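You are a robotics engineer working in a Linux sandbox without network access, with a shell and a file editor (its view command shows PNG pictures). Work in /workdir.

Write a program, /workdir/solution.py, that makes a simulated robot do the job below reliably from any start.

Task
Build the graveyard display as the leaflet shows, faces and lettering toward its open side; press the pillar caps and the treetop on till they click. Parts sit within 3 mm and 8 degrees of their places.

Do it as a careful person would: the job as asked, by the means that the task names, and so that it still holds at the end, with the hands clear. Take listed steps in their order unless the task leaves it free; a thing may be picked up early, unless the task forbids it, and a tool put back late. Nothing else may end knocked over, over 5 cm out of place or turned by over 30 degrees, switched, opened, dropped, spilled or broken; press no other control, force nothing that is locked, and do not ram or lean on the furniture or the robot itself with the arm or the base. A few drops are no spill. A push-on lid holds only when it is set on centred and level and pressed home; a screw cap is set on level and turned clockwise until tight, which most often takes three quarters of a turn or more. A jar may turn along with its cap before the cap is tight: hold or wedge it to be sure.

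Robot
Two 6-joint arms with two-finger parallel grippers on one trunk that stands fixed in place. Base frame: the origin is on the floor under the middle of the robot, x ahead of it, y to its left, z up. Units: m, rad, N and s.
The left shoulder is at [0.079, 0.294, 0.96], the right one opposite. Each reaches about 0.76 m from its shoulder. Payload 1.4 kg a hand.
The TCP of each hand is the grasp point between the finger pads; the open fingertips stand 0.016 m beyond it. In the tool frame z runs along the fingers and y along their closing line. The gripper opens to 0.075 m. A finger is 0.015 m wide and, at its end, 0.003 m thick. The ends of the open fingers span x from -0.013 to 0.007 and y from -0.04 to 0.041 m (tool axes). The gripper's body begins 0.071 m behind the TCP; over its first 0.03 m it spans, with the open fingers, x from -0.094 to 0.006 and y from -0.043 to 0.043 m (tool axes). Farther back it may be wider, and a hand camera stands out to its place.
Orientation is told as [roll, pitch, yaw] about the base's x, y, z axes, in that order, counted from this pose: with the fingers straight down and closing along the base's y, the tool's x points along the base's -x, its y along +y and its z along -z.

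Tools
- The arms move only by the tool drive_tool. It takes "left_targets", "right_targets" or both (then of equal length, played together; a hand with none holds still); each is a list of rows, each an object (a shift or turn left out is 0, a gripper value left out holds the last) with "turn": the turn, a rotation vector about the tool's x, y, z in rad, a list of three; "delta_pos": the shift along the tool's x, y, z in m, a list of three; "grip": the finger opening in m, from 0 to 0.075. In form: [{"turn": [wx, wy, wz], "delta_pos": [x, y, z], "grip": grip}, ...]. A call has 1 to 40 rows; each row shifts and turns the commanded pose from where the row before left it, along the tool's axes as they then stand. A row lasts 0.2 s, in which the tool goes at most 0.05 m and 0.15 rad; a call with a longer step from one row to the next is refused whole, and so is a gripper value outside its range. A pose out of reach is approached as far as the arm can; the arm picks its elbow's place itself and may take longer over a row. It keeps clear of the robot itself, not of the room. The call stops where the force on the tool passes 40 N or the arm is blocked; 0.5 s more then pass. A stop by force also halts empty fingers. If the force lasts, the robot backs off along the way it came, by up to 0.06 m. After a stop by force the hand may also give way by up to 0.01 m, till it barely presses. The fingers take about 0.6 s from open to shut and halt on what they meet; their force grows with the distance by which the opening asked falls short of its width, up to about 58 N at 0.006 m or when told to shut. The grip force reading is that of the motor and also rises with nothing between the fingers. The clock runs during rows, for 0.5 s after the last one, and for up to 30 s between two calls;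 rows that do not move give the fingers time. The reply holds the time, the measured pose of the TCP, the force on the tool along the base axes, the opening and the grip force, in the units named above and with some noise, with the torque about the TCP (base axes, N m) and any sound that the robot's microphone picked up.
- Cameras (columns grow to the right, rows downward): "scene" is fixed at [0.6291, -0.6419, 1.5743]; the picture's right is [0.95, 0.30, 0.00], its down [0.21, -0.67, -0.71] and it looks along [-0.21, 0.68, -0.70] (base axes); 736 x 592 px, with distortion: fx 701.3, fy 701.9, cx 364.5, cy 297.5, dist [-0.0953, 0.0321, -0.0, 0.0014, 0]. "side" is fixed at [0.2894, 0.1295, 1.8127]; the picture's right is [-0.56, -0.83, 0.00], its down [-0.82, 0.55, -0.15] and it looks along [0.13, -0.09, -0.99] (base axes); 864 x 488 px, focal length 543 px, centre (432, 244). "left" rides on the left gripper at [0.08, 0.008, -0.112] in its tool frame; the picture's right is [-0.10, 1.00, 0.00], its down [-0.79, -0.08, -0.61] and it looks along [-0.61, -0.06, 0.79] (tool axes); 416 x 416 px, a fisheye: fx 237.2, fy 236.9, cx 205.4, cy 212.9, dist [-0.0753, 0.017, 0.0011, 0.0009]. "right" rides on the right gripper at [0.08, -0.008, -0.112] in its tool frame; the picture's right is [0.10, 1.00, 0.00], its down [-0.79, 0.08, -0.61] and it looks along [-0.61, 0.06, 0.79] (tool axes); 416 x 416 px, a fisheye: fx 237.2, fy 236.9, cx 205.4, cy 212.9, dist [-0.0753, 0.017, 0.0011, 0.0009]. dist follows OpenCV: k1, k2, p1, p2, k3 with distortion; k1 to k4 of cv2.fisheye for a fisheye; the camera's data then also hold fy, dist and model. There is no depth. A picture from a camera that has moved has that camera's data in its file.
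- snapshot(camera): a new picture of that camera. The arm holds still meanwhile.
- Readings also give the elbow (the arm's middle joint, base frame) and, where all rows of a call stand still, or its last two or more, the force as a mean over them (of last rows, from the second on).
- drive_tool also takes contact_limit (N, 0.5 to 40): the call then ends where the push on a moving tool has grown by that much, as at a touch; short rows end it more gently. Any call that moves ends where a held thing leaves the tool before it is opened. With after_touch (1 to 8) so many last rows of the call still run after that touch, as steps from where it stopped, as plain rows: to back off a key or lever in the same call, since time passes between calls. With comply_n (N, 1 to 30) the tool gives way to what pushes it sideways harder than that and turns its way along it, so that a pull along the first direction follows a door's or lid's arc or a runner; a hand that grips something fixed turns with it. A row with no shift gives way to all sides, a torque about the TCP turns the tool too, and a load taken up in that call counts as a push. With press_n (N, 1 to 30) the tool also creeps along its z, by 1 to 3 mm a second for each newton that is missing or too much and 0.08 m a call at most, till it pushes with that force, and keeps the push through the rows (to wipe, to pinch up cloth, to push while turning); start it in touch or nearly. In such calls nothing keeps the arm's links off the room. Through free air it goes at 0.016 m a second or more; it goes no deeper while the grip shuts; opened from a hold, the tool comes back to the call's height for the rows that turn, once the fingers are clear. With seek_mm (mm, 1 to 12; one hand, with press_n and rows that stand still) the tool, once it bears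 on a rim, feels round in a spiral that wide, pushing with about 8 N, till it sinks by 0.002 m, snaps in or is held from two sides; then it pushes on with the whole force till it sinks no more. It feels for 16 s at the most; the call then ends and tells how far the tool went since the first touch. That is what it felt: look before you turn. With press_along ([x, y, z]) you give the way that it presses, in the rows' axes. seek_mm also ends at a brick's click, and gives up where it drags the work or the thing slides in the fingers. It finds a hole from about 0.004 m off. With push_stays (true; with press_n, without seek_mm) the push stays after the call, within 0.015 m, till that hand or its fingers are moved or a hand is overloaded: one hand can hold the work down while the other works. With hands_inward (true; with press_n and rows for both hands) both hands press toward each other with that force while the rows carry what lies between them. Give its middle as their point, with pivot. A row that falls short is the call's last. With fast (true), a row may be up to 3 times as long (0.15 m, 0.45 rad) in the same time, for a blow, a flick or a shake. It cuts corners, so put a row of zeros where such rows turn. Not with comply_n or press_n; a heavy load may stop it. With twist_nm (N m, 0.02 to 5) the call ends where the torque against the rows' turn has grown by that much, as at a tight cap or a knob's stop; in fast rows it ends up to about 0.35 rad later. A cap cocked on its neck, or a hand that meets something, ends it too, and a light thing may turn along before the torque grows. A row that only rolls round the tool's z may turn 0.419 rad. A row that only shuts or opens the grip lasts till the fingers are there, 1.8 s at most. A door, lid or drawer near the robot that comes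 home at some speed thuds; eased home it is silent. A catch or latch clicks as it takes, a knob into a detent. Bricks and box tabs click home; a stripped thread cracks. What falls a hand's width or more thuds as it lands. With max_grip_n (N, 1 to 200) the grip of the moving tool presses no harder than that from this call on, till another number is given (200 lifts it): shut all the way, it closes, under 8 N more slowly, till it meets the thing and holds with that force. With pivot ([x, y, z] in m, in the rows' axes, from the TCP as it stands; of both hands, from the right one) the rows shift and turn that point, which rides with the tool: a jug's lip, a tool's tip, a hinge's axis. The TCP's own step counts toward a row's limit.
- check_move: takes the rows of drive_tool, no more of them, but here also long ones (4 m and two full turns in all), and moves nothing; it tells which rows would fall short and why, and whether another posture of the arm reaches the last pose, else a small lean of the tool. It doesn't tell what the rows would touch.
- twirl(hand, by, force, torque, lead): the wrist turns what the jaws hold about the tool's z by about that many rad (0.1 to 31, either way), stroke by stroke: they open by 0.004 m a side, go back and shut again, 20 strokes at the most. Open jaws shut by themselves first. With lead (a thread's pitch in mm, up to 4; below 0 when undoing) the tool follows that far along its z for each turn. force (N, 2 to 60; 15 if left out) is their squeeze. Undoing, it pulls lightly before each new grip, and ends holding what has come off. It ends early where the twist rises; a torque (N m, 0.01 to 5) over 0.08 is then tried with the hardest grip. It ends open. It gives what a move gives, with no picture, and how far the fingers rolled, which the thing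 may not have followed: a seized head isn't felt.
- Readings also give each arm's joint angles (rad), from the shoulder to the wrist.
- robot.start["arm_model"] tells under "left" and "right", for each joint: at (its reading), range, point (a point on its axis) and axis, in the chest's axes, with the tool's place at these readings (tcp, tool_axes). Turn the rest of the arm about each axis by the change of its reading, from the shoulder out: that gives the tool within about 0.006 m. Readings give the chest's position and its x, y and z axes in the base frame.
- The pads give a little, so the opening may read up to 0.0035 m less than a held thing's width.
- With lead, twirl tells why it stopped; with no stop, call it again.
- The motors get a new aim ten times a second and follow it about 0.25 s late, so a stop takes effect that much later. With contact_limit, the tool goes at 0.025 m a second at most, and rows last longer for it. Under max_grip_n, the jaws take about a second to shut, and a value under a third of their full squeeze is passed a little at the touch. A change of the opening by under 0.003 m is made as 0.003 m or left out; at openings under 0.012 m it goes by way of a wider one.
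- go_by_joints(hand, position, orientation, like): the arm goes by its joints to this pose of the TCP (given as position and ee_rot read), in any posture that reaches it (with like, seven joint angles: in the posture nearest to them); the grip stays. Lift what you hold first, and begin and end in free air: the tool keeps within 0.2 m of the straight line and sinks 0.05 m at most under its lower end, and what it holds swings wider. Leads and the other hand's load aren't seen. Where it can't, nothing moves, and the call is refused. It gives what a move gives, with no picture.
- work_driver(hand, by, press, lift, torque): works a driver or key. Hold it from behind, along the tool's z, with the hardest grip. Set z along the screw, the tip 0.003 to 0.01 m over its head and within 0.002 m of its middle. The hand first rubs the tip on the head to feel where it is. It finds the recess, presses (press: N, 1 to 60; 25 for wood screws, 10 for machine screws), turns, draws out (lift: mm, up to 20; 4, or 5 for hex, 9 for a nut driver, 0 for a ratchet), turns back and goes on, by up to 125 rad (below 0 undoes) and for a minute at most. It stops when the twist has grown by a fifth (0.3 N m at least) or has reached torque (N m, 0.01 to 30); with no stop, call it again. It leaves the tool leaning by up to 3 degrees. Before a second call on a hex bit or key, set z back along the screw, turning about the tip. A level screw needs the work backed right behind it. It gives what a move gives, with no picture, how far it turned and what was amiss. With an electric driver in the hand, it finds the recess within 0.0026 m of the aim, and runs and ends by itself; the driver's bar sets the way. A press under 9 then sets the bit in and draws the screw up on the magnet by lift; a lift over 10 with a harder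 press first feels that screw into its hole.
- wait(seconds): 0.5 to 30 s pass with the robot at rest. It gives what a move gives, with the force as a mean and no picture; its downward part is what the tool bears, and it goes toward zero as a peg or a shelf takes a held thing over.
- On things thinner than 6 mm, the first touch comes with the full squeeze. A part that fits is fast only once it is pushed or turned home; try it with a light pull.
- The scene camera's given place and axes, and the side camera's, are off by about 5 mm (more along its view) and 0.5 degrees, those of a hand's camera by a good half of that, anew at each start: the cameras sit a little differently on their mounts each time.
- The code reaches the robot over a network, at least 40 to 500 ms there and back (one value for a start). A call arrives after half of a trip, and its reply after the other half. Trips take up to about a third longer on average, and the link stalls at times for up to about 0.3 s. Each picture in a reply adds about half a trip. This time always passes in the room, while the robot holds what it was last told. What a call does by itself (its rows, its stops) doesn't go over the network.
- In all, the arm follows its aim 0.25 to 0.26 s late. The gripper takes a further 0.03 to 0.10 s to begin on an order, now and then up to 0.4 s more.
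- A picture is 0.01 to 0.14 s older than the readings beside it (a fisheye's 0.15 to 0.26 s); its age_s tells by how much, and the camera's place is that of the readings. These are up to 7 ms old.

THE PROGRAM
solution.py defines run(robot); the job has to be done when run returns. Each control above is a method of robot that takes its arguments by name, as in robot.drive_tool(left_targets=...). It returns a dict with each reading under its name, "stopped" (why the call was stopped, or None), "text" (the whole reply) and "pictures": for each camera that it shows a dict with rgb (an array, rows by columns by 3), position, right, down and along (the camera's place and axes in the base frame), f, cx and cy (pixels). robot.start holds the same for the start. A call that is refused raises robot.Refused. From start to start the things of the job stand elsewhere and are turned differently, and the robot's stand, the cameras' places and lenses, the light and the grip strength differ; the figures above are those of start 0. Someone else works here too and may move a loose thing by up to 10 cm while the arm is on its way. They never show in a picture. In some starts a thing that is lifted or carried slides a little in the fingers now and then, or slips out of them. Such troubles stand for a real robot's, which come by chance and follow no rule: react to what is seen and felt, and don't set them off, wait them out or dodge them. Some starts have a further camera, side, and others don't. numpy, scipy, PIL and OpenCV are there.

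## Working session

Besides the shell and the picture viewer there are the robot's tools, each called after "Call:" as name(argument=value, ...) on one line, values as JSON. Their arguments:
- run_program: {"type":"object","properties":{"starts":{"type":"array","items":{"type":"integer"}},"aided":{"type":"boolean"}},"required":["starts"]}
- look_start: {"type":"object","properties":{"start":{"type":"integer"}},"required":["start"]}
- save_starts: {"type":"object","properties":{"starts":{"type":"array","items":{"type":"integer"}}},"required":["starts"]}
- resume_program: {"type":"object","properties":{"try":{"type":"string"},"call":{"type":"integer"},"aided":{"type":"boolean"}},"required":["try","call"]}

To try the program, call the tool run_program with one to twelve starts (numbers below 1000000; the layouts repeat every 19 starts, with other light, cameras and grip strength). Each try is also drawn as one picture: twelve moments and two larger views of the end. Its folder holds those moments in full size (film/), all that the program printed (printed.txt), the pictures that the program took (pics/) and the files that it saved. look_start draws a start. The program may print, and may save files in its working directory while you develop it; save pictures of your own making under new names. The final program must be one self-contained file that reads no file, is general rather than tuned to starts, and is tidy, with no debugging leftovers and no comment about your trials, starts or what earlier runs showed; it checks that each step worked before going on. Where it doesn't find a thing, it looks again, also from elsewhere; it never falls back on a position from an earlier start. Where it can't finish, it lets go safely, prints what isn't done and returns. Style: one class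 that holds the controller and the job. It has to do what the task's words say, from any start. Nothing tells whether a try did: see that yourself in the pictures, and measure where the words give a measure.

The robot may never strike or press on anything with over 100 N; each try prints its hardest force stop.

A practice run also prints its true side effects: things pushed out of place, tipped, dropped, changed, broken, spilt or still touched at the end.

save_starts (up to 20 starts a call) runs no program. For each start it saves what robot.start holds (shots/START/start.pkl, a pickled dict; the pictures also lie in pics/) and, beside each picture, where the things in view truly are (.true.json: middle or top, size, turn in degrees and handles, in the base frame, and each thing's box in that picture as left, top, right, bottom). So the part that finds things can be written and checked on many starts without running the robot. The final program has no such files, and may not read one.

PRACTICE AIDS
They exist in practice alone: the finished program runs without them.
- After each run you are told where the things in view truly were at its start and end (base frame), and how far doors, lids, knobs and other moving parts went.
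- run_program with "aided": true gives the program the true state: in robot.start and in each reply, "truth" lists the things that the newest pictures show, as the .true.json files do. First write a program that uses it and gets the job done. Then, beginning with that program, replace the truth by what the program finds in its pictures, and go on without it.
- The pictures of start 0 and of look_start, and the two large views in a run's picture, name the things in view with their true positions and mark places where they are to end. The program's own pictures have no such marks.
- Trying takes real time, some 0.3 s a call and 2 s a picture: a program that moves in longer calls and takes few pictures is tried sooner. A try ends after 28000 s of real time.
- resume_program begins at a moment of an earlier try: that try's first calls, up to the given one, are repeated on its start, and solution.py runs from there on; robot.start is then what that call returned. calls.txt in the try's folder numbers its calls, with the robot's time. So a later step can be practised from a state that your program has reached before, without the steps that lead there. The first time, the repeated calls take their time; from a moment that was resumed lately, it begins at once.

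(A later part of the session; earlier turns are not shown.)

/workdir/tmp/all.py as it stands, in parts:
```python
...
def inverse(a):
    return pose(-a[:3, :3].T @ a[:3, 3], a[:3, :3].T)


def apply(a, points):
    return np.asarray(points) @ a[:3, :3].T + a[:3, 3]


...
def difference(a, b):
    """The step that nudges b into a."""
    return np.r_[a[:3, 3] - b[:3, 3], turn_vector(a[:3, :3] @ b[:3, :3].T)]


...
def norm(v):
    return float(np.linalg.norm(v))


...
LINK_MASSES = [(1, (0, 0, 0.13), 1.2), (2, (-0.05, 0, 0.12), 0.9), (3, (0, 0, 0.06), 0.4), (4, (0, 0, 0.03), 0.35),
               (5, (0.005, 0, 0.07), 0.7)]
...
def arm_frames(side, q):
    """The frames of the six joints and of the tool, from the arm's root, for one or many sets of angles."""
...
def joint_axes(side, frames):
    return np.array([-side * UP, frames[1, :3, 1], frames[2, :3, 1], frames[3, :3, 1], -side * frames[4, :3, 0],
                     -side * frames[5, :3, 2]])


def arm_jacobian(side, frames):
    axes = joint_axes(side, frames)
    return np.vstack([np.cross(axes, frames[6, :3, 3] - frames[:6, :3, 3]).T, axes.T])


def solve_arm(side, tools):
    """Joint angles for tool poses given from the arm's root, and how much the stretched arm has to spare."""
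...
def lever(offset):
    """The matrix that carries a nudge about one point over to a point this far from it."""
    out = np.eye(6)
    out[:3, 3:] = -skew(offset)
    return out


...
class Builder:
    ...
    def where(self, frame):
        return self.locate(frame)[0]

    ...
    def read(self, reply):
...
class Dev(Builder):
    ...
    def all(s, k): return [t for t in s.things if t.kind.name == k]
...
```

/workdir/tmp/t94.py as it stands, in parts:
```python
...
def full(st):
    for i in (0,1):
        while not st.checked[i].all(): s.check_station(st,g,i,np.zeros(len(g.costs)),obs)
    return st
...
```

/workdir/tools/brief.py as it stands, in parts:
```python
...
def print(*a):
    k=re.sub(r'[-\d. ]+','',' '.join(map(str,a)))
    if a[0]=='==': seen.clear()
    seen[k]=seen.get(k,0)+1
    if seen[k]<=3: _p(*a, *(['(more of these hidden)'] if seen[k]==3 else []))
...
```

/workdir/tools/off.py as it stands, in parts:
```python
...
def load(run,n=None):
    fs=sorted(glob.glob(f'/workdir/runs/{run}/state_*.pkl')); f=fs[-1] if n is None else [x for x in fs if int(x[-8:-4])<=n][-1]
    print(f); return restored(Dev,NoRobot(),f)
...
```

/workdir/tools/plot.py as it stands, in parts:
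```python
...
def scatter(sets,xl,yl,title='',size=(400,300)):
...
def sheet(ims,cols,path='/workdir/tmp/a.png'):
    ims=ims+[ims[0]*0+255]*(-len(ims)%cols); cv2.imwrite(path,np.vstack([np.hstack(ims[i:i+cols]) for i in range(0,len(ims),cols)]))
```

```bash
cd /workdir && cat src/i_job.py; cat tools/dev.py; cat tmp/t102.py tmp/t105.py
```

```text
    # ------------------------------------------------------------ moving the plinth within reach

    def hardship(self, places):
        """For poses of the plinth: how hard the arms would find it to fill the open seats."""
        roots = np.array([arm.root.place[:2, 3] for arm in self.arms])
        fetching = (np.maximum(np.linalg.norm(roots - self.where(self.rack)[:2, 3], axis=1) - 0.56, 0) / 0.05) ** 2
        total = np.zeros(len(places))
        for seat in SEATS:
            if self.done(seat):
                continue
            if seat.kind.name == "fence":
                strains = [self.strain(arm, (places @ seat.place)[:, None] @ FENCE_HOLDS)[1].min(1) for arm in self.arms]
                total += np.minimum(np.min(strains + (fetching - fetching.min())[:, None], 0), 30)
            else:
                distances = np.linalg.norm((places @ seat.place)[:, None, :2, 3] - roots, axis=-1).min(1)
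                total += (np.maximum(distances - (0.5 if seat.clicks else 0.54), 0) / (0.04 if seat.clicks else 0.06)) ** 2
        return total

    def better_place(self):
        """A shift of the plinth that is worth making and the parts in its way, or None."""
        here, bench = self.where(self.plinth), self.where(self.rack)
        now = self.hardship(here[None])[0]
        if now < (12 if self.drags else 5):
            return None
        grid = np.stack(np.meshgrid(np.arange(-0.03, 0.42, 0.01), np.arange(-0.175, 0.02, 0.01), [0]), -1).reshape(-1, 3)
        shifts = (apply(bench, grid) - here[:3, 3]) * [1, 1, 0]
        places = np.array([shifted(here, shift) for shift in shifts])
        corners = (inverse(bench) @ places) @ np.array([(x * MM, y * MM, 0, 1) for x, y in CORNERS.values()]).T
        costs = self.hardship(places) + 6 * np.linalg.norm(shifts, axis=1) + (np.maximum(-0.225 - corners[:, 1].min(1), 0) / 0.015) ** 4
        shifts, costs = shifts[costs < now], costs[costs < now]
        ways = np.linspace(0, 1, 7)[:, None, None, None] * (shifts @ here[:3, :3])[:, None, :2]
        blockers = []
        for thing in self.things:
            points = thinned(apply(inverse(here) @ self.where(thing), thing.kind.points)[:, :2], 0.012)
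            if thing is self.leaflet:
                points = apply(inverse(here) @ self.where(thing), np.linspace((-0.21, 0, 0), (0.21, 0, 0), 30))[:, :2]
            if thing.lost or thing is self.plinth or thing.parent is self.plinth:
                continue
            room = np.abs(points - ways).max(-1).min(-1) - 0.084
            if thing in self.parts and thing.parent is None:
                blocking = (room.min(0) < np.minimum(0.012, room[0] - 0.002)) | (room[-1] < 0.012)
                blockers.append((thing, blocking))
                costs = costs + 0.7 * blocking
            else:
                costs = costs + np.where(room.min(0) < np.minimum(0.008, room[0] - 0.001), np.inf, 0)
        if not len(costs) or costs.min() > now - 2:
            return None
        best = costs.argmin()
        self.note("drag", shifts[best] * 1e3, now, costs[best], [thing.kind.name for thing, blocking in blockers if blocking[best]])
        return shifts[best], [thing for thing, blocking in blockers if blocking[best]]

    def drag(self, shift):
        """Slide the plinth, holding it by two free pegs or by a part that stands in a square pocket."""
        self.busy, options = self.plinth, []
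        riders = [thing for thing in self.things if thing is self.plinth or thing.parent is self.plinth]
        carriers = {name for seat in SEATS if seat.name in self.seated for name in seat.on}
        for handle in [self.plinth] + [thing for name, thing in self.seated.items() if name not in carriers
                                       and thing.kind.name in ("mound", "headstone", "pillar")]:
            grasps = grasp_table(handle.kind)
            station = self.source_station(handle, grasps)
            station.costs += self.make_station(grasps, shifted(station.place, shift)).costs
            station.checked = np.isinf(station.costs)
            for index, arm in enumerate(self.arms):
                self.check_station(station, grasps, index, np.zeros(len(grasps.costs)), self.obstacles([handle]))
                costs = np.where(station.checked[index], station.costs[index], np.inf)
                for choice in zip(*np.unravel_index(np.argsort(costs, None)[:5], costs.shape)):
                    move = make_move(arm, grasps, *choice)
                    move.thing, move.cost = handle, costs[choice]
                    postures = self.strain(arm, (shifted(station.place, shift) @ move.grasp)[None])[0]
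                    if np.isfinite(move.cost) and self.room_for(arm, postures, move.opening, self.obstacles(riders))[0] > 2 * MM:
                        options.append(move)
        if not options:
            raise RuntimeError("the plinth cannot be brought within reach")
        move = min(options, key=lambda move: move.cost)
        self.note("handle", move.thing.kind.name, move.arm.name, move.cost, move.width * 1e3)
        self.pinch(move.thing, move)
        arm, start = move.arm, self.where(move.arm)
        self.glide(arm, shifted(start, shift), 4 + int(norm(shift) / 0.008), 1, free=False)
        place = self.where(arm) @ inverse(start) @ self.where(self.plinth)
        self.reset(self.plinth, None, pose((*place[:2, 3], TABLE), rot_z(yaw_of(place))), (2, 2, 0, 0, 0, 2))
        self.release(arm, move.opening)
        self.drags += 1
        self.need_plinth(self.snapshot(arm))

    # ------------------------------------------------------------ the job

    def done(self, seat):
        thing = self.seated.get(seat.name)
        if thing and seat.name == "treetop":
            return thing.fast and norm((thing.place[:3, 3] - seat.place[:3, 3])[:2]) < 2.5 * MM
        return bool(thing)

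    def take_stock(self):
        """Count the parts as seated that sit in their seats."""
        for seat in SEATS:
            thing = self.occupant(seat)
            if (seat.name not in self.seated and thing and self.sits(thing, seat) and all(name in self.seated for name in seat.on)
                    and (thing.fast or seat.kind.name != "cap")):
                self.attach(thing, self.plinth)
                self.seated[seat.name] = thing

    def second_opinion(self, view, thing):
        """The step from where a part on the plinth is taken to be to where one view shows it, or None if it is not there.

        What the view cannot tell is not a number."""
        known = self.covariance.copy()
        self.loosen(thing, SEAT_DOUBT)
        found, self.covariance = self.fit(view, thing), known
        if not found or found.misfit > 0.9 or found.backing < -0.1:
            return None
        camera = self.relate(self.plinth, view.arm.camera)[0]
        scaled = both(camera[:3, :3]) * (SEAT_DOUBT * UNITS)[:, None]
        left = np.diag(np.linalg.inv(np.eye(6) + scaled @ found.information @ scaled.T))
        self.note("opinion", thing, found, np.where(left < 0.5, difference(camera @ found.place, thing.place) / UNITS, np.nan))
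        return np.where(left < 0.5, difference(camera @ found.place, thing.place), np.nan)

    def audit(self):
        """Look at the display from several sides and count out the parts that most views show to be amiss."""
        seats = [seat for seat in SEATS if seat.name in self.seated]
        middles = np.array([apply(self.where(self.seated[seat.name]), seat.kind.shape.middle) for seat in seats])
        opinions = {seat.name: [] for seat in seats}
        for view in islice(self.views_of(middles + Z * 0.012, np.ones((len(seats), len(SIDES))), self.arms, 0.18), 4):
            for seat in seats:
                if not self.plinth.lost and self.in_plain_sight(view, self.seated[seat.name]):
                    opinions[seat.name].append(self.second_opinion(view, self.seated[seat.name]))
        self.doubtful = self.plinth.lost
        for seat in seats[::-1]:
            thing, steps = self.seated[seat.name], [step for step in opinions[seat.name] if step is not None]
            thing.place = nudged(thing.place, np.nanmedian(steps + [np.zeros(6)], 0))
            self.note("placed", thing, seat, self.sits(thing, seat), len(steps), len(opinions[seat.name]))
            if thing.fast or any(seat.name in other.on for other in seats if other.name in self.seated):
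                continue
            if len(opinions[seat.name]) > 2 * len(steps):
                self.lose(thing)
            elif not self.sits(thing, seat):
                self.loosen(thing, SEAT_DOUBT)
                self.unseat(thing)

    def fill(self, seat):
        """Make the next move toward filling a seat."""
        things = [arm.held for arm in self.arms if arm.held] or [
            thing for thing in self.parts if thing.kind is seat.kind and not thing.lost and thing not in self.seated.values()]
        if not things:
            raise RuntimeError(f"no {seat.kind.name} is to be found")
        if not things[0].faced and things[0].parent not in self.arms:
            self.busy = things[0]
            self.inspect(things[0])
        if things[0].faced:
            spins = FACE_SPINS[::3] if seat.name == "treetop" else FACE_SPINS[:1]
            self.carry(things, self.seat_pose(seat) @ spins, seat)
        else:
            spots = self.free_spots(things[0], self.obstacles(things))
            self.carry(things, [pose((x, y, TABLE), rot_z(yaw * DEG)) for x, y in spots for yaw in (-110, -90, -70)])

    def step(self):
        """Do the next thing that the job needs. Tells whether there was any."""
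        self.busy, self.reserved = None, []
        held = [arm.held for arm in self.arms if arm.held]
        if not self.surveyed:
            self.survey()
            return True
        if self.plinth.lost:
            self.search(self.plinth)
            return True
        self.take_stock()
        seat = next((seat for seat in SEATS if not self.done(seat)), None)
        stage = "whole" if seat is None else "inside" if seat.kind.name == "pillar" else None
        lost = [thing for thing in self.parts if thing.lost and thing.searches < (4 if seat and thing.kind is seat.kind else 2)]
        strays = [thing for thing in self.parts if not thing.lost and thing not in self.seated.values() and not held
                  and np.all(np.abs(apply(self.relate(self.plinth, thing)[0], thing.shape.middle)[:2]) < 0.09)]
        patience = len(self.seated) + sum(thing.failures for thing in self.parts)
        better = seat and self.plinth.failures < 3 + patience and self.better_place()
        if better:
            swept = [apply(shifted(self.where(self.plinth), k * better[0]), self.plinth.shape.solids[0].corners) for k in (0, 1)]
            self.reserved = [make_obstacle(model([solid(np.vstack(swept) / MM, "grass")]), np.eye(4), 0.012)]
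        if self.doubtful and self.seated:
            self.audit()
        elif held and (better or seat is None or held[0].kind is not seat.kind or held[0].setbacks > 1 and held[0].setbacks % 3 != 1):
            self.carry(held)
        elif lost and not held:
            self.search(min(lost, key=lambda thing: thing.searches))
        elif stage and stage not in self.audited and not held:
            self.audit()
            if all(self.done(other) for other in SEATS[:SEATS.index(seat) if seat else None]):
                self.audited.add(stage)
        elif seat is None:
            return False
        elif any(thing.kind is not seat.kind for thing in strays):
            self.carry([thing for thing in strays if thing.kind is not seat.kind][:1])
        elif better and better[1]:
            self.carry(better[1])
        elif better:
            self.drag(better[0])
        elif seat.name in self.seated:
            self.press_treetop(seat)
        else:
            self.fill(seat)
        return True

    def build(self):
        """Work until the display stands, or until too much has gone wrong."""
        troubles, shaken = 0, False
        for _ in range(160):
            self.note("keep", "")
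            try:
                if shaken:
                    shaken = False
                    for arm in self.arms:
                        self.retreat(arm)
                if not self.step():
                    break
            except Exception as trouble:
                self.note("trouble", trouble)
                troubles, shaken = troubles + 1, True
                if self.busy:
                    self.busy.failures += 1
                    self.busy.setbacks += 1
                if troubles > 30:
                    break
        self.finish()

    def finish(self):
        """Let go, draw both hands clear and say what is not done."""
        for arm in self.arms:
            if arm.held:
                lowest = apply(self.where(arm.held), arm.held.shape.corners)[:, 2].min()
                self.glide(arm, shifted(self.where(arm), Z * (TABLE - lowest)), 12, free=False, contact_limit=8)
                self.release(arm, arm.gap + OPENING)
            self.retreat(arm)
        for arm in self.arms:
            self.park(arm)
        undone = [seat.name for seat in SEATS if not self.done(seat)]
        print("Not done: " + ", ".join(undone) + "." if undone else "The graveyard display is built.")


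# ======================= dev harness
import pickle, os, time, resource
np.set_printoptions(precision=2, suppress=True, linewidth=200)
T0, LIMIT = time.time(), 4500
D6 = np.array([1e3] * 3 + [1 / DEG] * 3)
def extra(r): return [l for l in r['text'].split('\n') if not (l.startswith(('left_', 'right_', 'chest', 't:', 'drive_tool t', 'wait t', 'go_by_joints t', 'stops so far')) or 'joints allow' in l)]
def show(im, s=4, g=0.7):
    im = (255 * (np.clip(im, 0, 255) / 255.) ** g).astype(np.uint8)[::-1, ::-1, ::-1]
    return cv2.resize(im, None, fx=s, fy=s, interpolation=cv2.INTER_CUBIC if s >= 1 else cv2.INTER_AREA)
def trio(v, c, s=3):
    b = c.box; return np.hstack([show(v.image[b[1]:b[3], b[0]:b[2]], s), show(c.painting, s), show(128 + 3 * c.error * v.usable[b[1]:b[3], b[0]:b[2], None], s, 1)])
class Tap:
    def __init__(s, robot): s.r = robot; s.start = robot.start; s.Refused = robot.Refused; s.n = 0; s.truth = robot.start.get('truth'); s.t = 0; s.pic = None
    def __getattr__(s, name):
        f = getattr(s.r, name)
        def g(**k):
            r = f(**k); s.n += 1; s.t = r.get('t', s.t)
            if r.get('truth'): s.truth = r['truth']
            if name == 'snapshot': s.pic = r['pictures'][k['camera']]
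            return r
        return g
NAMES = {'plinth': 'plinth', 'yellow': 'yellow pumpkin', 'orange': 'orange pumpkin', 'mound': 'mound', 'cross': 'cross', 'headstone': 'headstone', 'doll': 'doll', 'ghost': 'ghost', 'trunk': 'trunk', 'pillar': 'pillar', 'fence': 'fence'}
def truths(T):
    T = T['things'] if isinstance(T, dict) else T
    return [([v for k, v in NAMES.items() if k in t['name']][0], pose([*t['centre'][:2], t['centre'][2] - t['size'][2] / 2], rot_z(t['yaw'] * DEG))) for t in T]
MIDS = {'yellow pumpkin': (0, 0, .012), 'orange pumpkin': (0, 0, .0145), 'doll': (0, -.0025, .0225), 'ghost': (0, 0, .0195)}
def f1(a): return '[' + ' '.join('%.1f' % x for x in np.ravel(a)) + ']'
class Dev(Builder):
    pics = True
    def __init__(s, robot): Builder.__init__(s, Tap(robot))
    def follow(s, arm, path, rest=0, free=True, **o):
        a0, c0 = arm.angles.copy(), arm.command.copy(); s.sent = []
        r = Builder.follow(s, arm, path, rest, free, **o)
        with open('moves.pkl', 'ab') as f: pickle.dump(dict(n=s.robot.n, side=arm.side, a0=a0, c0=c0, path=np.array(path), sent=np.array(s.sent), a1=arm.angles.copy(), c1=arm.command.copy(), rest=rest, free=free, stopped=r['stopped'], force=arm.force, held=bool(arm.held)), f)
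        s.sent = []
        return r
    def send(s, arm, commands, grip=None, **o): s.sent = getattr(s, 'sent', []) + list(commands); return Builder.send(s, arm, commands, grip, **o)
    def put(s, k, T, sp): t = [t for t in s.all(k) if t.lost][0]; s.reset(t, None, T, sp); t.faced = True; return t
    def from_truth(s):
        for k, T in truths(s.robot.truth):
            T[2, 3] = TABLE + (.004 if k in ('fence', 'cross', 'trunk') else 0)
            if k == 'doll': T = T @ pose((0, .0025, 0))
            s.put(k, T, [2, 2, .1, .06, .06, 1] if k != 'plinth' else [1, 1, .01, .01, .01, .6])
        f = s.all('fence'); P = np.mean([t.place for t in f], 0); P = pose([*P[:2, 3], TABLE], f[0].place[:3, :3] @ rot_z(np.pi * (f[0].place[1, 0] > 0))); s.put('rack', P, [2, 2, .1, .06, .06, 1])
        s.put('stand', P @ pose((.3885, .003, 0)), [2, 2, .1, .06, .06, 1]); s.put('leaflet', P @ pose((.19, .105, 0)), [1] * 6)
    def all(s, k): return [t for t in s.things if t.kind.name == k]
    def say(s, *a): print(s.robot.n, *a)
    def bearing(s, arm, p): d = np.asarray(p)[:2] - arm_root(arm.side)[:2, 3]; return np.arctan2(d[1], d[0])

    def note(s, what, *a):
        if what == 'track':
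            v, t, f = a
            s.say(' ', t.kind.name, f'q{f.misfit:.2f} s{f.surprise:.1f} b{f.backing:.2f}' if f else 'none', s.err(t), *(['held', f1(t.place[:3, 3] * 1e3)] if t is v.arm.held else []))
            if f and s.pics: b = f.copy.box; cv2.imwrite(f'{s.robot.n:03d}_{t.kind.name.split()[0]}.png', trio(v, f.copy, min(3, 300 / max(b[2] - b[0], b[3] - b[1]))))
        elif what == 'reply':
            e = extra(a[0])
            if e or a[0]['stopped']: s.say('  !', a[0]['stopped'], e)
        elif what == 'opinion': s.say('  opinion', a[0].kind.name, f'q{a[1].misfit:.2f} s{a[1].surprise:.1f} b{a[1].backing:.2f}', f1(a[2]))
        elif what == 'gap': s.say('GAP', a[0].kind.name, f1(s.where(a[0])[:3, 3] * 1e3), f'{a[1]:.0f}/{a[2]:.0f}')
        elif what == 'landed': s.say('  landed', f1(a[0] * D6), f1(a[1].force))
        elif what == 'grip': s.say(f'  grip {a[0].gap*1e3:.1f} of {a[1].width*1e3:.1f}, {a[0].squeeze} N')
        elif what in ('try', 'down', 'hover'): s.say(' ', what, f1(a[0] * 1e3 - [0, 0, a[2].depth * 1e3 * (what != 'down')]), 'aside', f1(a[1][:2] * 1e3), 'F', a[3].force[2])
        elif what == 'placed':
            d = difference(s.relate(s.plinth, a[0])[0], a[1].place) * D6; d[5] = wrap(d[5], 360 / a[0].kind.turns); s.say('PLACED', a[1].name, f1(d), *a[2:])
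        elif what == 'found': s.say('FOUND', a[0].kind.name, f1(s.where(a[0])[:3, 3] * 1e3), 'up', f1(s.where(a[0])[2, :3]), 'yaw %.0f' % (yaw_of(s.where(a[0])) / DEG), f1(a[1]), s.err(a[0]))
        elif what == 'plan':
            t, name, m = a
            s.say(f'PLAN t{s.robot.t:.0f} cpu{time.process_time():.0f}', name + ('' if t.kind.name in name else ':' + t.kind.name), f1(s.where(t)[:2, 3] * 1e3), *([m.arm.name, f'cost {m.cost:.1f} to {m.seat.name if m.seat else f1(m.goal[:2,3]*1e3)} tilts {180-lean_of(s.where(t) @ m.grasp)/DEG:.0f} {180-lean_of(m.tool)/DEG:.0f} w{m.width*1e3:.0f} z{apply(m.held,m.spot)[2]*1e3:.0f} lean {m.leaning}'] if m else ['NONE']))
        elif what == 'keep':
            s.keep(a[0])
            if time.time() - T0 > LIMIT: raise KeyboardInterrupt
        elif what == 'trouble': s.say('TROUBLE', a[0] if type(a[0]) is RuntimeError else 'BUG ' + __import__('traceback').format_exc(-4))
        else: s.say(what.upper() if what in ('trouble', 'drag', 'faced', 'audit') else '  ' + what, *[f1(x) if isinstance(x, np.ndarray) else '%.2f' % x if isinstance(x, float) else x for x in a])
    def err(s, t):
        T = s.robot.truth; T = T['things'] if isinstance(T, dict) else T or []
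        C = [np.array(x['centre']) for x in T if t.kind.name.split()[0] in x['name']]; P = [np.array(x['centre']) for x in T if 'plinth' in x['name']]
        if P: s.true_plinth = P[0]
        if not C or not hasattr(s, 'true_plinth') or t is s.plinth: return ''
        c = apply(s.where(t), MIDS.get(t.kind.name, t.shape.middle)) - apply(s.where(s.plinth), [0, 0, .0135]) + s.true_plinth + [0, 0, .0005]
        return 'err' + f1((c - min(C, key=lambda x: norm(x - c))) * 1e3)
    def keep(s, tag):
        shared = {id(s.robot): ('robot', 0), **{id(k): ('kind', n) for n, k in KINDS.items()}, **{id(k.shape): ('shape', n) for n, k in KINDS.items()}, **{id(a.lens): ('lens', a.name) for a in s.arms}}
        with open(f'state_{s.robot.n:04d}.pkl', 'wb') as f:
            P = pickle.Pickler(f); P.persistent_id = lambda o: shared.get(id(o)); P.dump((s.robot.n, s.__dict__))
def restored(cls, robot, path):
    s = cls.__new__(cls); U = pickle.Unpickler(open(path, 'rb')); run = os.path.dirname(path); tap = Tap(robot); L = {}
    def load(k):
        if k[0] == 'lens':
            if k[1] not in L: L[k[1]] = make_lens(pickle.load(open(run + '/lenses.pkl', 'rb'))[k[1]])
            return L[k[1]]
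        return tap if k[0] == 'robot' else KINDS[k[1]] if k[0] == 'kind' else KINDS[k[1]].shape
    U.persistent_load = load; tap.n, d = U.load(); s.doubtful = False; s.__dict__.update(d)
    if robot.start.get('t'): __import__('shutil').copy(run + '/lenses.pkl', 'lenses.pkl')
    return s
def begin(robot):
    pickle.dump({c: robot.start['pictures'][c] for c in ('left', 'right')}, open('lenses.pkl', 'wb')); return Dev(robot)
import pickle,glob,numpy as np,cv2
def moves(run):
    out=[]
    with open(f'/workdir/runs/{run}/moves.pkl','rb') as f:
        while True:
            try: out.append(pickle.load(f))
            except EOFError: return out
M=[dict(m,run=r) for r in [d.split('/')[-1] for d in sorted(glob.glob('/workdir/runs/041*'))] for m in moves(r)]
if __name__=='__main__':
  print(len(M))
  import collections; print(collections.Counter((len(m['path']),m['rest']) for m in M if len(m['path'])<10).most_common(12))
  try:
    import matplotlib; print('mpl')
  except Exception as e: print(e)
import sys; sys.path+=['tools','tmp']
exec(open('/workdir/tools/off.py').read())
from plot import *; from t102 import M
T=lambda m,q:arm_frames(m['side'],q)[6]
ims=[]
for run in ('041_start0','041_start3','041_start13'):
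    S=[m for m in M if m['run']==run and m['side']==1]; U=None; D=[]; prev=None
    for m in S[4:]:
        U=T(m,m['c0']) if U is None else U@inverse(T(m,prev['c1']))@T(m,m['c0'])
        U=U@inverse(T(m,m['c0']))@T(m,m['sent'][-1]); prev=m
        if m['stopped']: U=T(m,m['c1'])
        D.append(np.r_[m['n'],difference(T(m,m['c1']),U)*1e3])
    D=np.array(D)
    ims+=[scatter([(D[:,0],D[:,1+k]) for k in range(3)],(0,800),(-40,40),run+' pos',(600,300)),scatter([(D[:,0],D[:,4+k]) for k in range(3)],(0,800),(-60,60),'rot',(600,300))]
sheet(ims,2)
```

```bash
cd /workdir && cat tools/off.py tools/plot.py; cat > tmp/t106.py <<'E'
import sys; sys.path+=['tools','tmp']
exec(open('/workdir/tools/off.py').read())
from plot import *; from t102 import M
import pickle
T=lambda m,q:arm_frames(m['side'],q)[6]
def load_of(side,q):
    frames=arm_frames(side,q); moments=np.zeros((6,3))
    for link,centre,mass in LINK_MASSES: moments[:link+1]+=9.81*mass*(apply(frames[link],centre)-frames[:link+1,:3,3])
    axes=joint_axes(side,frames); return moments[:,0]*axes[:,1]-moments[:,1]*axes[:,0]
segs=[]
for run in sorted({m['run'] for m in M}):
  for side in (1,-1):
    S=[m for m in M if m['run']==run and m['side']==side]; U=None; prev=None; seg=[]
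    for m in S:
        if U is None: U=T(m,m['c0'])
        else: U=U@inverse(T(m,prev['c1']))@T(m,m['c0'])
        U0=U
        seq=[U0@inverse(T(m,m['c0']))@T(m,q) for q in m['sent']]
        U=seq[-1]; prev=m
        jump=norm(difference(T(m,m['c1']),T(m,m['sent'][-1]))[:3])
        if m['stopped'] or jump>0.008:
            segs.append(seg); seg=[]; U=T(m,m['c1']); continue
        seg.append(dict(m,U=U,U0=U0,seq=np.array(seq)))
    segs.append(seg)
print([len(s) for s in segs])
pickle.dump(segs,open('tmp/segs.pkl','wb'))
E
python tmp/t106.py
```

```text
# offline: exec(open('tools/off.py').read()); s=load('034_start1')
import os,glob,sys
os.environ['OPENBLAS_NUM_THREADS']='1'
exec(compile(''.join(open(f).read() for f in sorted(glob.glob('/workdir/src/[a-y]_*.py'))+['/workdir/tools/dev.py']),'/workdir/tmp/all.py','exec'))
open('/workdir/tmp/all.py','w').write(''.join(open(f).read() for f in sorted(glob.glob('/workdir/src/[a-y]_*.py'))+['/workdir/tools/dev.py']))
class NoRobot:
    start={}
    class Refused(Exception): pass
def load(run,n=None):
    fs=sorted(glob.glob(f'/workdir/runs/{run}/state_*.pkl')); f=fs[-1] if n is None else [x for x in fs if int(x[-8:-4])<=n][-1]
    print(f); return restored(Dev,NoRobot(),f)
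import json
class Replay:
    """Gives the recorded pictures of a run by call number."""
    start={}
    class Refused(Exception): pass
    def __init__(s,run):
        d='/workdir/runs/'+run; snaps=[int(l.split()[0]) for l in open(d+'/calls.txt') if 'snapshot' in l]
        fs=[f for f in sorted(glob.glob(d+'/pics/*.png'),key=lambda f:int(f.split('/')[-1].split('_')[0]) if f.split('/')[-1][0].isdigit() else 0) if '/000_' not in f and '_end' not in f]
        s.files=dict(zip(snaps[-len(fs):],fs)); s.at=0
    def snapshot(s,camera):
        f=s.files[s.at]; p=json.load(open(f[:-4]+'.json')); p['rgb']=cv2.imread(f)[...,::-1]; s.last=p
        if 'centre' in p: p['cx'],p['cy']=p['centre']
        return {'pictures':{camera:p}}
def shot(s,R,arm,n):
    s.robot.r=R; R.at=n; s.robot.n=n-1; return s.snapshot(arm)
def shot2(s,R,n):
    R.at=n; name='left' if 'left' in R.files[n] else 'right'; arm=s.arms[name=='right']; p=R.snapshot(name)['pictures'][name]
    arm.position=(inverse(arm_root(arm.side)) @ given_pose(p) @ inverse(CAMERA_MOUNTS[arm.side]))[:3,3]; arm.gap=.075; arm.way=np.zeros(6); s.wander(arm,.3); return shot(s,R,arm,n)
def true_of(st,word):
    T=json.load(open(glob.glob(f'/workdir/shots/{st}/pics/*scene.true.json')[0])); T=T['things'] if isinstance(T,dict) else T
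    return [t for t in T if word in t['name']]
import numpy as np,cv2
def scatter(sets,xl,yl,title='',size=(400,300)):
    im=np.full((size[1],size[0],3),255,np.uint8); P=lambda x,y:(int((x-xl[0])/(xl[1]-xl[0])*size[0]),int((yl[1]-y)/(yl[1]-yl[0])*size[1]))
    def ticks(l):
        s=10**np.floor(np.log10((l[1]-l[0])/3)); s*=1 if (l[1]-l[0])/s<10 else 2 if (l[1]-l[0])/s<20 else 5
        return np.arange(np.ceil(l[0]/s)*s,l[1],s)
    for x in ticks(xl): cv2.line(im,P(x,yl[0]),P(x,yl[1]),(150,)*3 if abs(x)<1e-9 else (225,)*3); cv2.putText(im,'%g'%x,(P(x,0)[0],size[1]-3),0,.33,(0,0,0))
    for y in ticks(yl): cv2.line(im,P(xl[0],y),P(xl[1],y),(150,)*3 if abs(y)<1e-9 else (225,)*3); cv2.putText(im,'%g'%y,(2,P(0,y)[1]),0,.33,(0,0,0))
    for (x,y),c in zip(sets,[(0,0,220),(220,0,0),(0,160,0),(0,150,220),(180,0,180),(0,0,0)]):
        for a,b in zip(x,y):
            if np.isfinite(a+b): cv2.circle(im,P(np.clip(a,xl[0],xl[1]),np.clip(b,yl[0],yl[1])),1,c,-1)
    cv2.putText(im,title,(30,14),0,.45,(0,0,0)); cv2.rectangle(im,(0,0),(size[0]-1,size[1]-1),(0,0,0)); return im
def sheet(ims,cols,path='/workdir/tmp/a.png'):
    ims=ims+[ims[0]*0+255]*(-len(ims)%cols); cv2.imwrite(path,np.vstack([np.hstack(ims[i:i+cols]) for i in range(0,len(ims),cols)]))
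[260, 266, 130, 132, 405, 0, 0, 1, 163, 334, 230, 3, 438, 3, 239, 699, 194, 207, 197, 361, 123]
```

```bash
cd /workdir && cat > tmp/t107.py <<'E'
import sys; sys.path+=['tools','tmp']
exec(open('/workdir/tools/off.py').read())
from plot import *
import pickle
segs=[s for s in pickle.load(open('tmp/segs.pkl','rb')) if len(s)>50]
def load_of(side,q):
    frames=arm_frames(side,q); moments=np.zeros((6,3))
    for link,centre,mass in LINK_MASSES: moments[:link+1]+=9.81*mass*(apply(frames[link],centre)-frames[:link+1,:3,3])
    axes=joint_axes(side,frames); return moments[:,0]*axes[:,1]-moments[:,1]*axes[:,0]
R=[]
for k,seg in enumerate(segs):
    for m in seg:
        side=m['side']; qs=solve_arm(side,m['seq'])[0]; q0=solve_arm(side,m['U0'])[0]
        F=arm_frames(side,m['a1']); J=arm_jacobian(side,F)
        # run: length of the last monotone stretch of the command
        allq=np.vstack([q0,qs]); run=np.zeros(6)
        for d in np.diff(allq,axis=0):
            run=np.where(d*run>=0,run+d,np.where(np.abs(d)>1e-3,d,run+d))
        R.append(dict(m,k=k,e=qs[-1]-m['a1'],e0=q0-m['a0'],qs=qs,q0=q0,run_=run,load=load_of(side,m['a1']),G=np.linalg.solve(J.T@J+1e-7*np.eye(6),J.T)@lever(F[6,:3,3]),J=J,mv=m['a1']-m['a0']))
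pickle.dump(R,open('tmp/R.pkl','wb'))
ims=[]
for j in range(6):
    S=[r for r in R if r['k']==9 and abs(r['run_'][j])>0.04 and abs(r['mv'][j])>0.02]
    ims.append(scatter([([r['load'][j] if j not in (0,) else r['a1'][1] for r in S if r['run_'][j]*s>0],[r['e'][j]*1e3 for r in S if r['run_'][j]*s>0]) for s in (1,-1)],[(-1,2),(0,12),(0,7),(-1.5,1.5),(-1.2,1.2),(-.1,.1)][j],(-40,40),f'j{j} e vs load',(480,360)))
sheet(ims,3)
E
python tmp/t107.py
```

```text
(no output)
```

View /workdir/tmp/a.png

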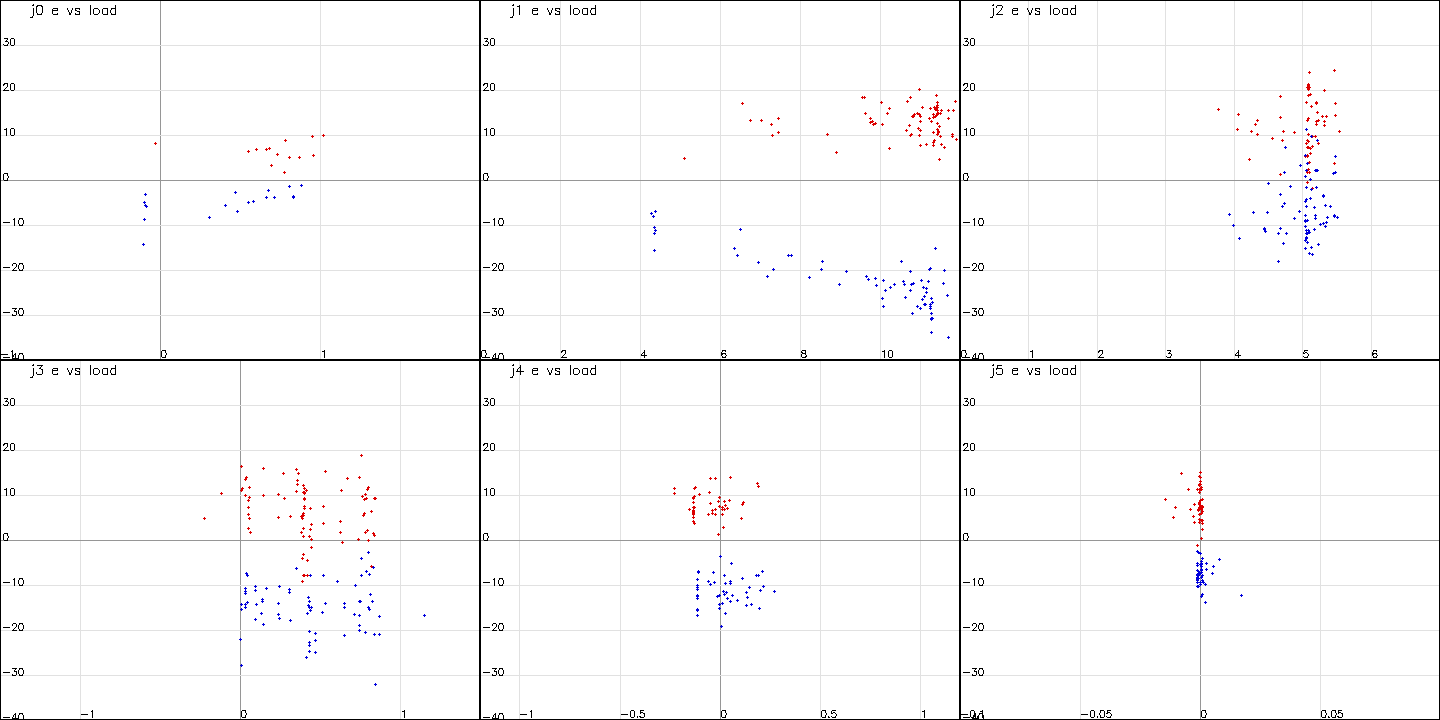

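```bash
cd /workdir && cat > tmp/t108.py <<'E'
import sys; sys.path+=['tools','tmp']
import numpy as np,pickle
from plot import *
np.set_printoptions(precision=2,suppress=True,linewidth=200)
R=pickle.load(open('tmp/R.pkl','rb'))
def feats(r,j): 
    w=np.sign(r['run_'][j]); L=r['load'][j]
    return [w,w*abs(L)*(j in (1,2,3,4)),L*(j in (1,2,3,4))]
NF=3
out=[]
for k in sorted({r['k'] for r in R}):
    S=[r for r in R if r['k']==k]; A=[];b=[];idx=[]
    for i,r in enumerate(S):
        for j in range(6):
            if abs(r['run_'][j])>0.04 and r['mv'][j]*np.sign(r['run_'][j])>0.008:
                row=np.zeros(6+6*NF); row[:6]=r['G'][j]; row[6+NF*j:6+NF*j+NF]=feats(r,j); A.append(row); b.append(r['e'][j]); idx.append((i,j))
    A,b,idx=np.array(A),np.array(b),np.array(idx); w=np.ones(len(b))
    for _ in range(6):
        x=np.linalg.solve((A*w[:,None]).T@A+np.eye(A.shape[1])*1e-2,(A*w[:,None]).T@b); res=b-A@x; w=1/(1+(res/0.005)**2)
    print(S[0]['run'][4:],S[0]['side'],len(S),'D',x[:6]*1e3,'sd',np.array([1.48*np.median(np.abs(res[idx[:,1]==j]))*1e3 for j in range(6)]))
    print('     ',' | '.join(' '.join('%.1f'%v for v in x[6+NF*j:6+NF*j+NF]*1e3) for j in range(6)))
    for (i,j),v in zip(idx,res): S[i].setdefault('res',np.full(6,np.nan))[j]=v
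    for r in S: r['D']=x[:6]; r['x']=x[6:]
pickle.dump(R,open('tmp/R2.pkl','wb'))
ims=[]
for k in (2,9,12):
  S=[r for r in R if r['k']==k and 'res' in r]
  for js in ((0,1,2),(3,4,5)): ims.append(scatter([([r['n'] for r in S],[r['res'][j]*1e3 for r in S]) for j in js],(0,900),(-20,20),f'{k} {js}',(700,280)))
sheet(ims,2)
E
python tmp/t108.py
```

```text
start0 1 260 D [-0.55  1.5  -1.12 -0.73 -2.72 -6.21] sd [2.3  4.81 6.4  6.29 2.81 3.74]
      4.6 0.0 0.0 | 1.0 1.7 -0.3 | 3.2 1.4 -0.5 | 10.4 2.2 -0.9 | 10.7 -1.9 6.0 | 8.5 0.0 0.0
start0 -1 266 D [-0.77  0.96  2.36 -4.13  0.17 -1.76] sd [3.5  3.73 4.89 5.99 4.61 3.35]
      3.7 0.0 0.0 | 0.6 1.7 -0.2 | -5.6 3.4 -0.5 | 12.1 0.2 -0.6 | 8.6 3.5 0.6 | 8.8 0.0 0.0
start1 1 130 D [ 0.16 -0.14 -0.66  1.28 -4.15  0.29] sd [ 4.12  6.07 12.52  6.76  2.8   2.79]
      4.4 0.0 0.0 | 2.0 1.5 -0.4 | -2.6 1.8 -0.0 | 8.8 0.3 -12.1 | 10.4 7.1 -7.5 | 8.3 0.0 0.0
start1 -1 132 D [-0.96 -0.05 -0.9  -1.29 -1.19 -1.2 ] sd [2.16 5.05 5.37 5.21 2.55 3.21]
      4.0 0.0 0.0 | 1.9 1.7 -0.2 | 2.5 1.6 -1.1 | 10.8 2.7 -2.3 | 8.1 -0.1 -4.6 | 9.5 0.0 0.0
start10 1 405 D [ 2.37 -0.65 -3.24 -6.58 -5.35  0.82] sd [ 1.89  5.22 11.59  9.43  2.52  3.1 ]
      5.1 0.0 0.0 | 8.9 0.9 -1.1 | 47.3 -7.9 2.6 | 11.9 -3.1 -14.1 | 9.4 -0.9 9.5 | 8.4 0.0 0.0
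start10 -1 163 D [-0.49 -0.48  0.64  0.61 -0.55 -2.08] sd [1.91 3.7  5.84 6.15 3.19 3.01]
      3.3 0.0 0.0 | 4.9 1.2 -0.4 | -3.7 2.6 -0.1 | 9.5 2.1 -3.6 | 8.3 -2.2 -2.3 | 7.9 0.0 0.0
start13 1 334 D [-1.2   0.33  1.3  -2.95  0.69 -0.42] sd [1.64 4.3  5.46 4.37 2.78 3.24]
      4.5 0.0 0.0 | 3.6 1.5 -0.4 | 7.5 0.2 0.4 | 10.0 -2.8 -15.6 | 11.9 -4.5 5.6 | 9.3 0.0 0.0
start13 -1 230 D [-0.17 -0.71  0.11 -1.6  -5.45  1.22] sd [2.5  2.95 4.12 4.47 3.06 3.6 ]
      4.4 0.0 0.0 | 4.7 1.3 -0.1 | 3.2 1.4 -0.5 | 8.2 0.6 -1.5 | 7.9 6.8 -0.9 | 7.5 0.0 0.0
start16 1 438 D [ 1.79  1.81  0.72 -1.43  1.1  -3.3 ] sd [ 2.86  5.38 10.93 10.53  3.12  5.02]
      5.2 0.0 0.0 | 9.4 0.8 -0.2 | 16.7 -1.5 0.9 | 12.5 -8.7 -8.2 | 10.2 -3.0 -2.7 | 7.1 0.0 0.0
start16 -1 239 D [-0.9  -0.51  0.16  0.5   2.7   1.37] sd [2.   3.26 6.14 5.27 2.91 2.92]
      4.8 0.0 0.0 | 4.1 1.4 -0.3 | 14.0 -0.7 -0.9 | 11.8 -0.7 -2.0 | 9.4 5.2 3.8 | 7.9 0.0 0.0
start18 1 699 D [-1.25  0.15  0.51  1.54 -0.41  3.56] sd [4.42 5.7  7.36 6.28 3.45 5.14]
      4.2 0.0 0.0 | 3.2 1.4 -0.1 | -5.2 3.1 -2.2 | 10.6 2.9 0.5 | 9.3 1.5 -9.2 | 6.5 0.0 0.0
start18 -1 194 D [ 0.33 -0.39  0.53 -1.98  0.39 -0.37] sd [2.12 3.63 6.63 5.41 2.27 2.74]
      3.6 0.0 0.0 | 6.1 1.3 -0.6 | 14.1 -0.8 0.2 | 9.0 -0.7 -5.6 | 7.4 9.1 0.5 | 6.0 0.0 0.0
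start3 1 207 D [ 0.66  0.28 -0.71  1.4  -1.37  1.82] sd [1.78 4.37 6.84 5.31 2.32 3.09]
      3.9 0.0 0.0 | 6.0 1.1 -0.5 | 4.3 0.8 -0.7 | 10.9 -3.2 -0.7 | 8.0 0.7 -2.5 | 7.9 0.0 0.0
start3 -1 197 D [ 0.83 -0.27  0.68 -0.56 -0.39  1.02] sd [2.37 4.34 6.9  6.26 3.27 3.1 ]
      3.7 0.0 0.0 | 4.6 1.4 -0.3 | 6.1 0.7 -0.5 | 10.4 -2.0 -0.9 | 9.9 4.8 4.3 | 6.3 0.0 0.0
start6 1 361 D [ 0.76  0.28 -0.18 -4.18 -0.51 -2.01] sd [2.29 3.81 7.33 7.78 2.75 2.84]
      4.3 0.0 0.0 | 9.5 0.8 -0.6 | 21.6 -3.1 0.7 | 9.9 -2.5 3.8 | 8.4 3.4 1.0 | 7.3 0.0 0.0
start6 -1 123 D [ 0.64 -1.25 -2.21 -1.83  0.35  0.67] sd [1.5  4.15 8.03 4.61 3.21 2.35]
      5.4 0.0 0.0 | 5.8 1.2 -0.4 | 6.4 0.7 -0.9 | 10.2 2.5 4.4 | 7.8 6.4 -4.3 | 8.5 0.0 0.0
```

View /workdir/tmp/a.png

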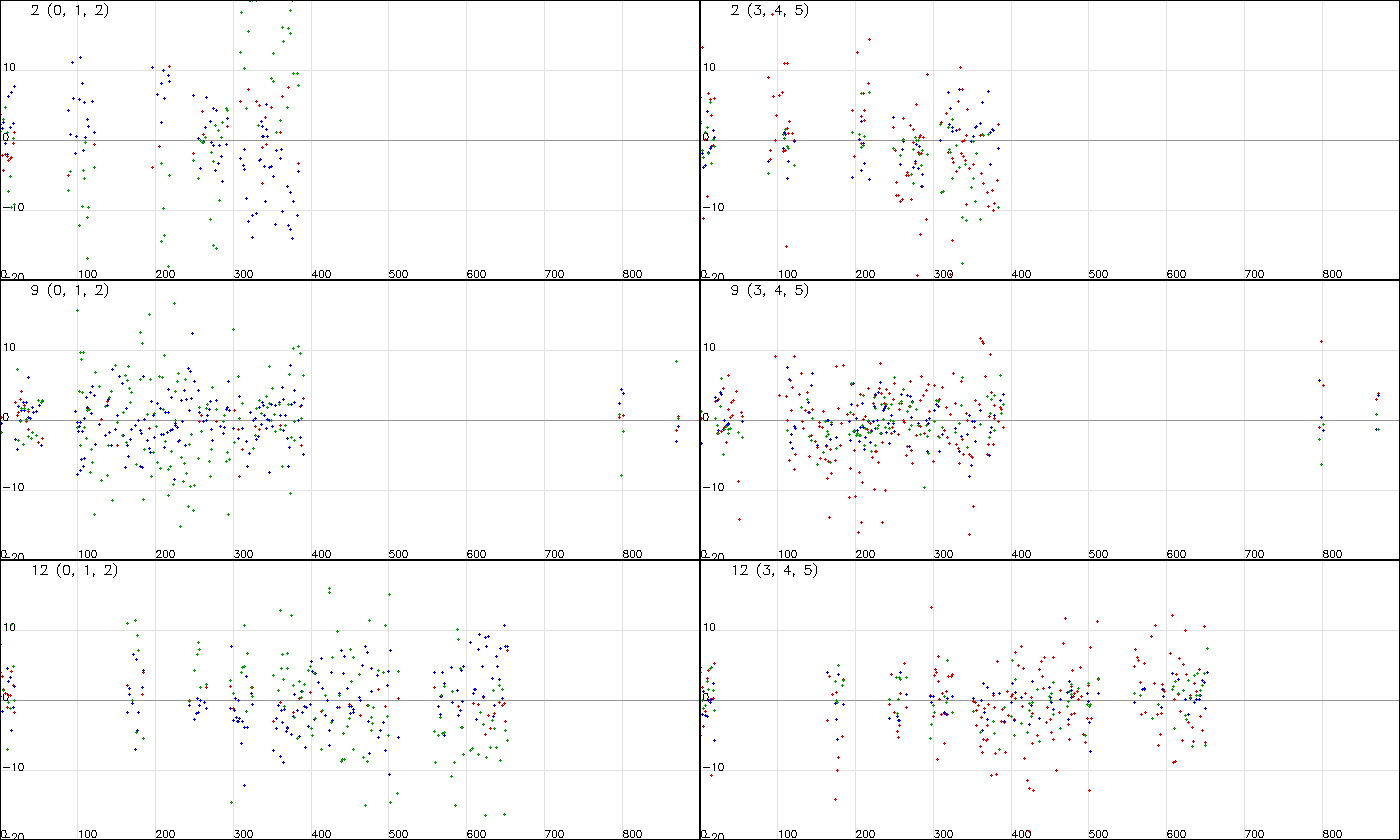

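```bash
cd /workdir && cat > tmp/t109.py <<'E'
import sys; sys.path+=['tools','tmp']
import numpy as np,pickle
from plot import *
np.set_printoptions(precision=2,suppress=True,linewidth=200)
R=pickle.load(open('tmp/R2.pkl','rb'))
A=np.array([r['res'] for r in R if 'res' in r and np.isfinite(r['res'][1:4]).all() and abs(r['force'][2])<25])
print(len(A)); print(np.corrcoef(np.clip(A[:,1:4],-.015,.015).T))
S=[r for r in R if 'res' in r and np.isfinite(r['res'][1:4]).all()]
C=np.array([r['J'][:,1:4]@r['res'][1:4] for r in S]); print('cart',1.48*np.median(np.abs(C),0)*1e3)
ims=[]
for j in (0,1,2,3,4,5):
  sets=[]
  for sel in (lambda r:len(r['path'])==4 and r['rest']==1, lambda r:len(r['path'])==8, lambda r:len(r['path'])==3,lambda r:len(r['path'])>9):
    S=[r for r in R if sel(r)]
    e=np.array([(r['e']-r['G']@r['D'])[j] for r in S]); run=np.array([r['qs'][-1][j]-r['a0'][j] for r in S])
    sets.append((run*1e3,e*1e3))
  ims.append(scatter(sets[:3],(-150,150),(-45,45),f'j{j} e vs (cmd - a0)',(640,330)))
sheet(ims,2)
E
python tmp/t109.py
```

```text
2024
[[ 1.   -0.6   0.39]
 [-0.6   1.   -0.76]
 [ 0.39 -0.76  1.  ]]
cart [0.97 0.4  1.21 1.59 3.64 0.  ]
```

View /workdir/tmp/a.png

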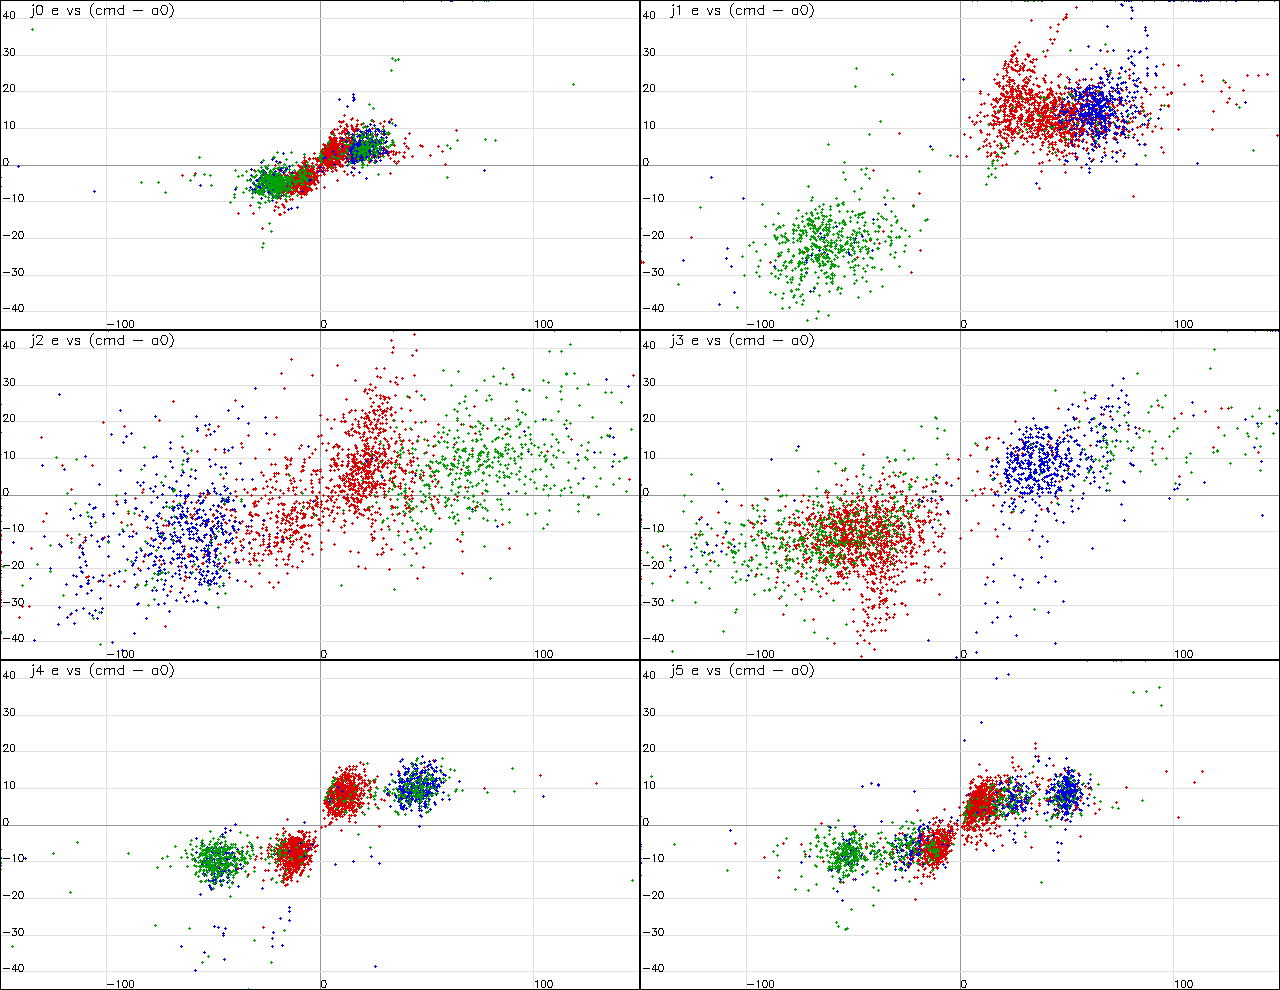

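```bash
cd /workdir && cat > tmp/t110.py <<'E'
import sys; sys.path+=['tools','tmp']
import numpy as np,pickle
from plot import *
np.set_printoptions(precision=2,suppress=True,linewidth=200)
R=pickle.load(open('tmp/R2.pkl','rb'))
K=np.array([80,80,80,10,10,10.])
S=[r for r in R if r['k'] in (0,1,6,7,9,12,13)]
F=np.array([r['force'] for r in S]); e=np.array([r['e']-r['G']@r['D'] for r in S])
P=np.array([-np.linalg.solve(r['J'].T,K*x)[:3] for r,x in zip(S,e)])
ims=[scatter([(P[:,k],F[:,k])],(-30,30),(-30,30),f'F{k} vs predicted',(420,420)) for k in range(3)]
# radial error vs bend
bend=np.array([r['a1'][2]-0.24 for r in S]); res=np.array([r.get('res',np.full(6,np.nan)) for r in S]); run=np.array([r['run_'] for r in S])
for j in (1,2,3): ims.append(scatter([(bend[run[:,2]*s>0],res[run[:,2]*s>0,j]*1e3) for s in (1,-1)],(0,2.2),(-30,30),f'res j{j} vs bend, by j2 dir',(420,420)))
sheet(ims,3)
E
python tmp/t110.py
```

```text
(no output)
```

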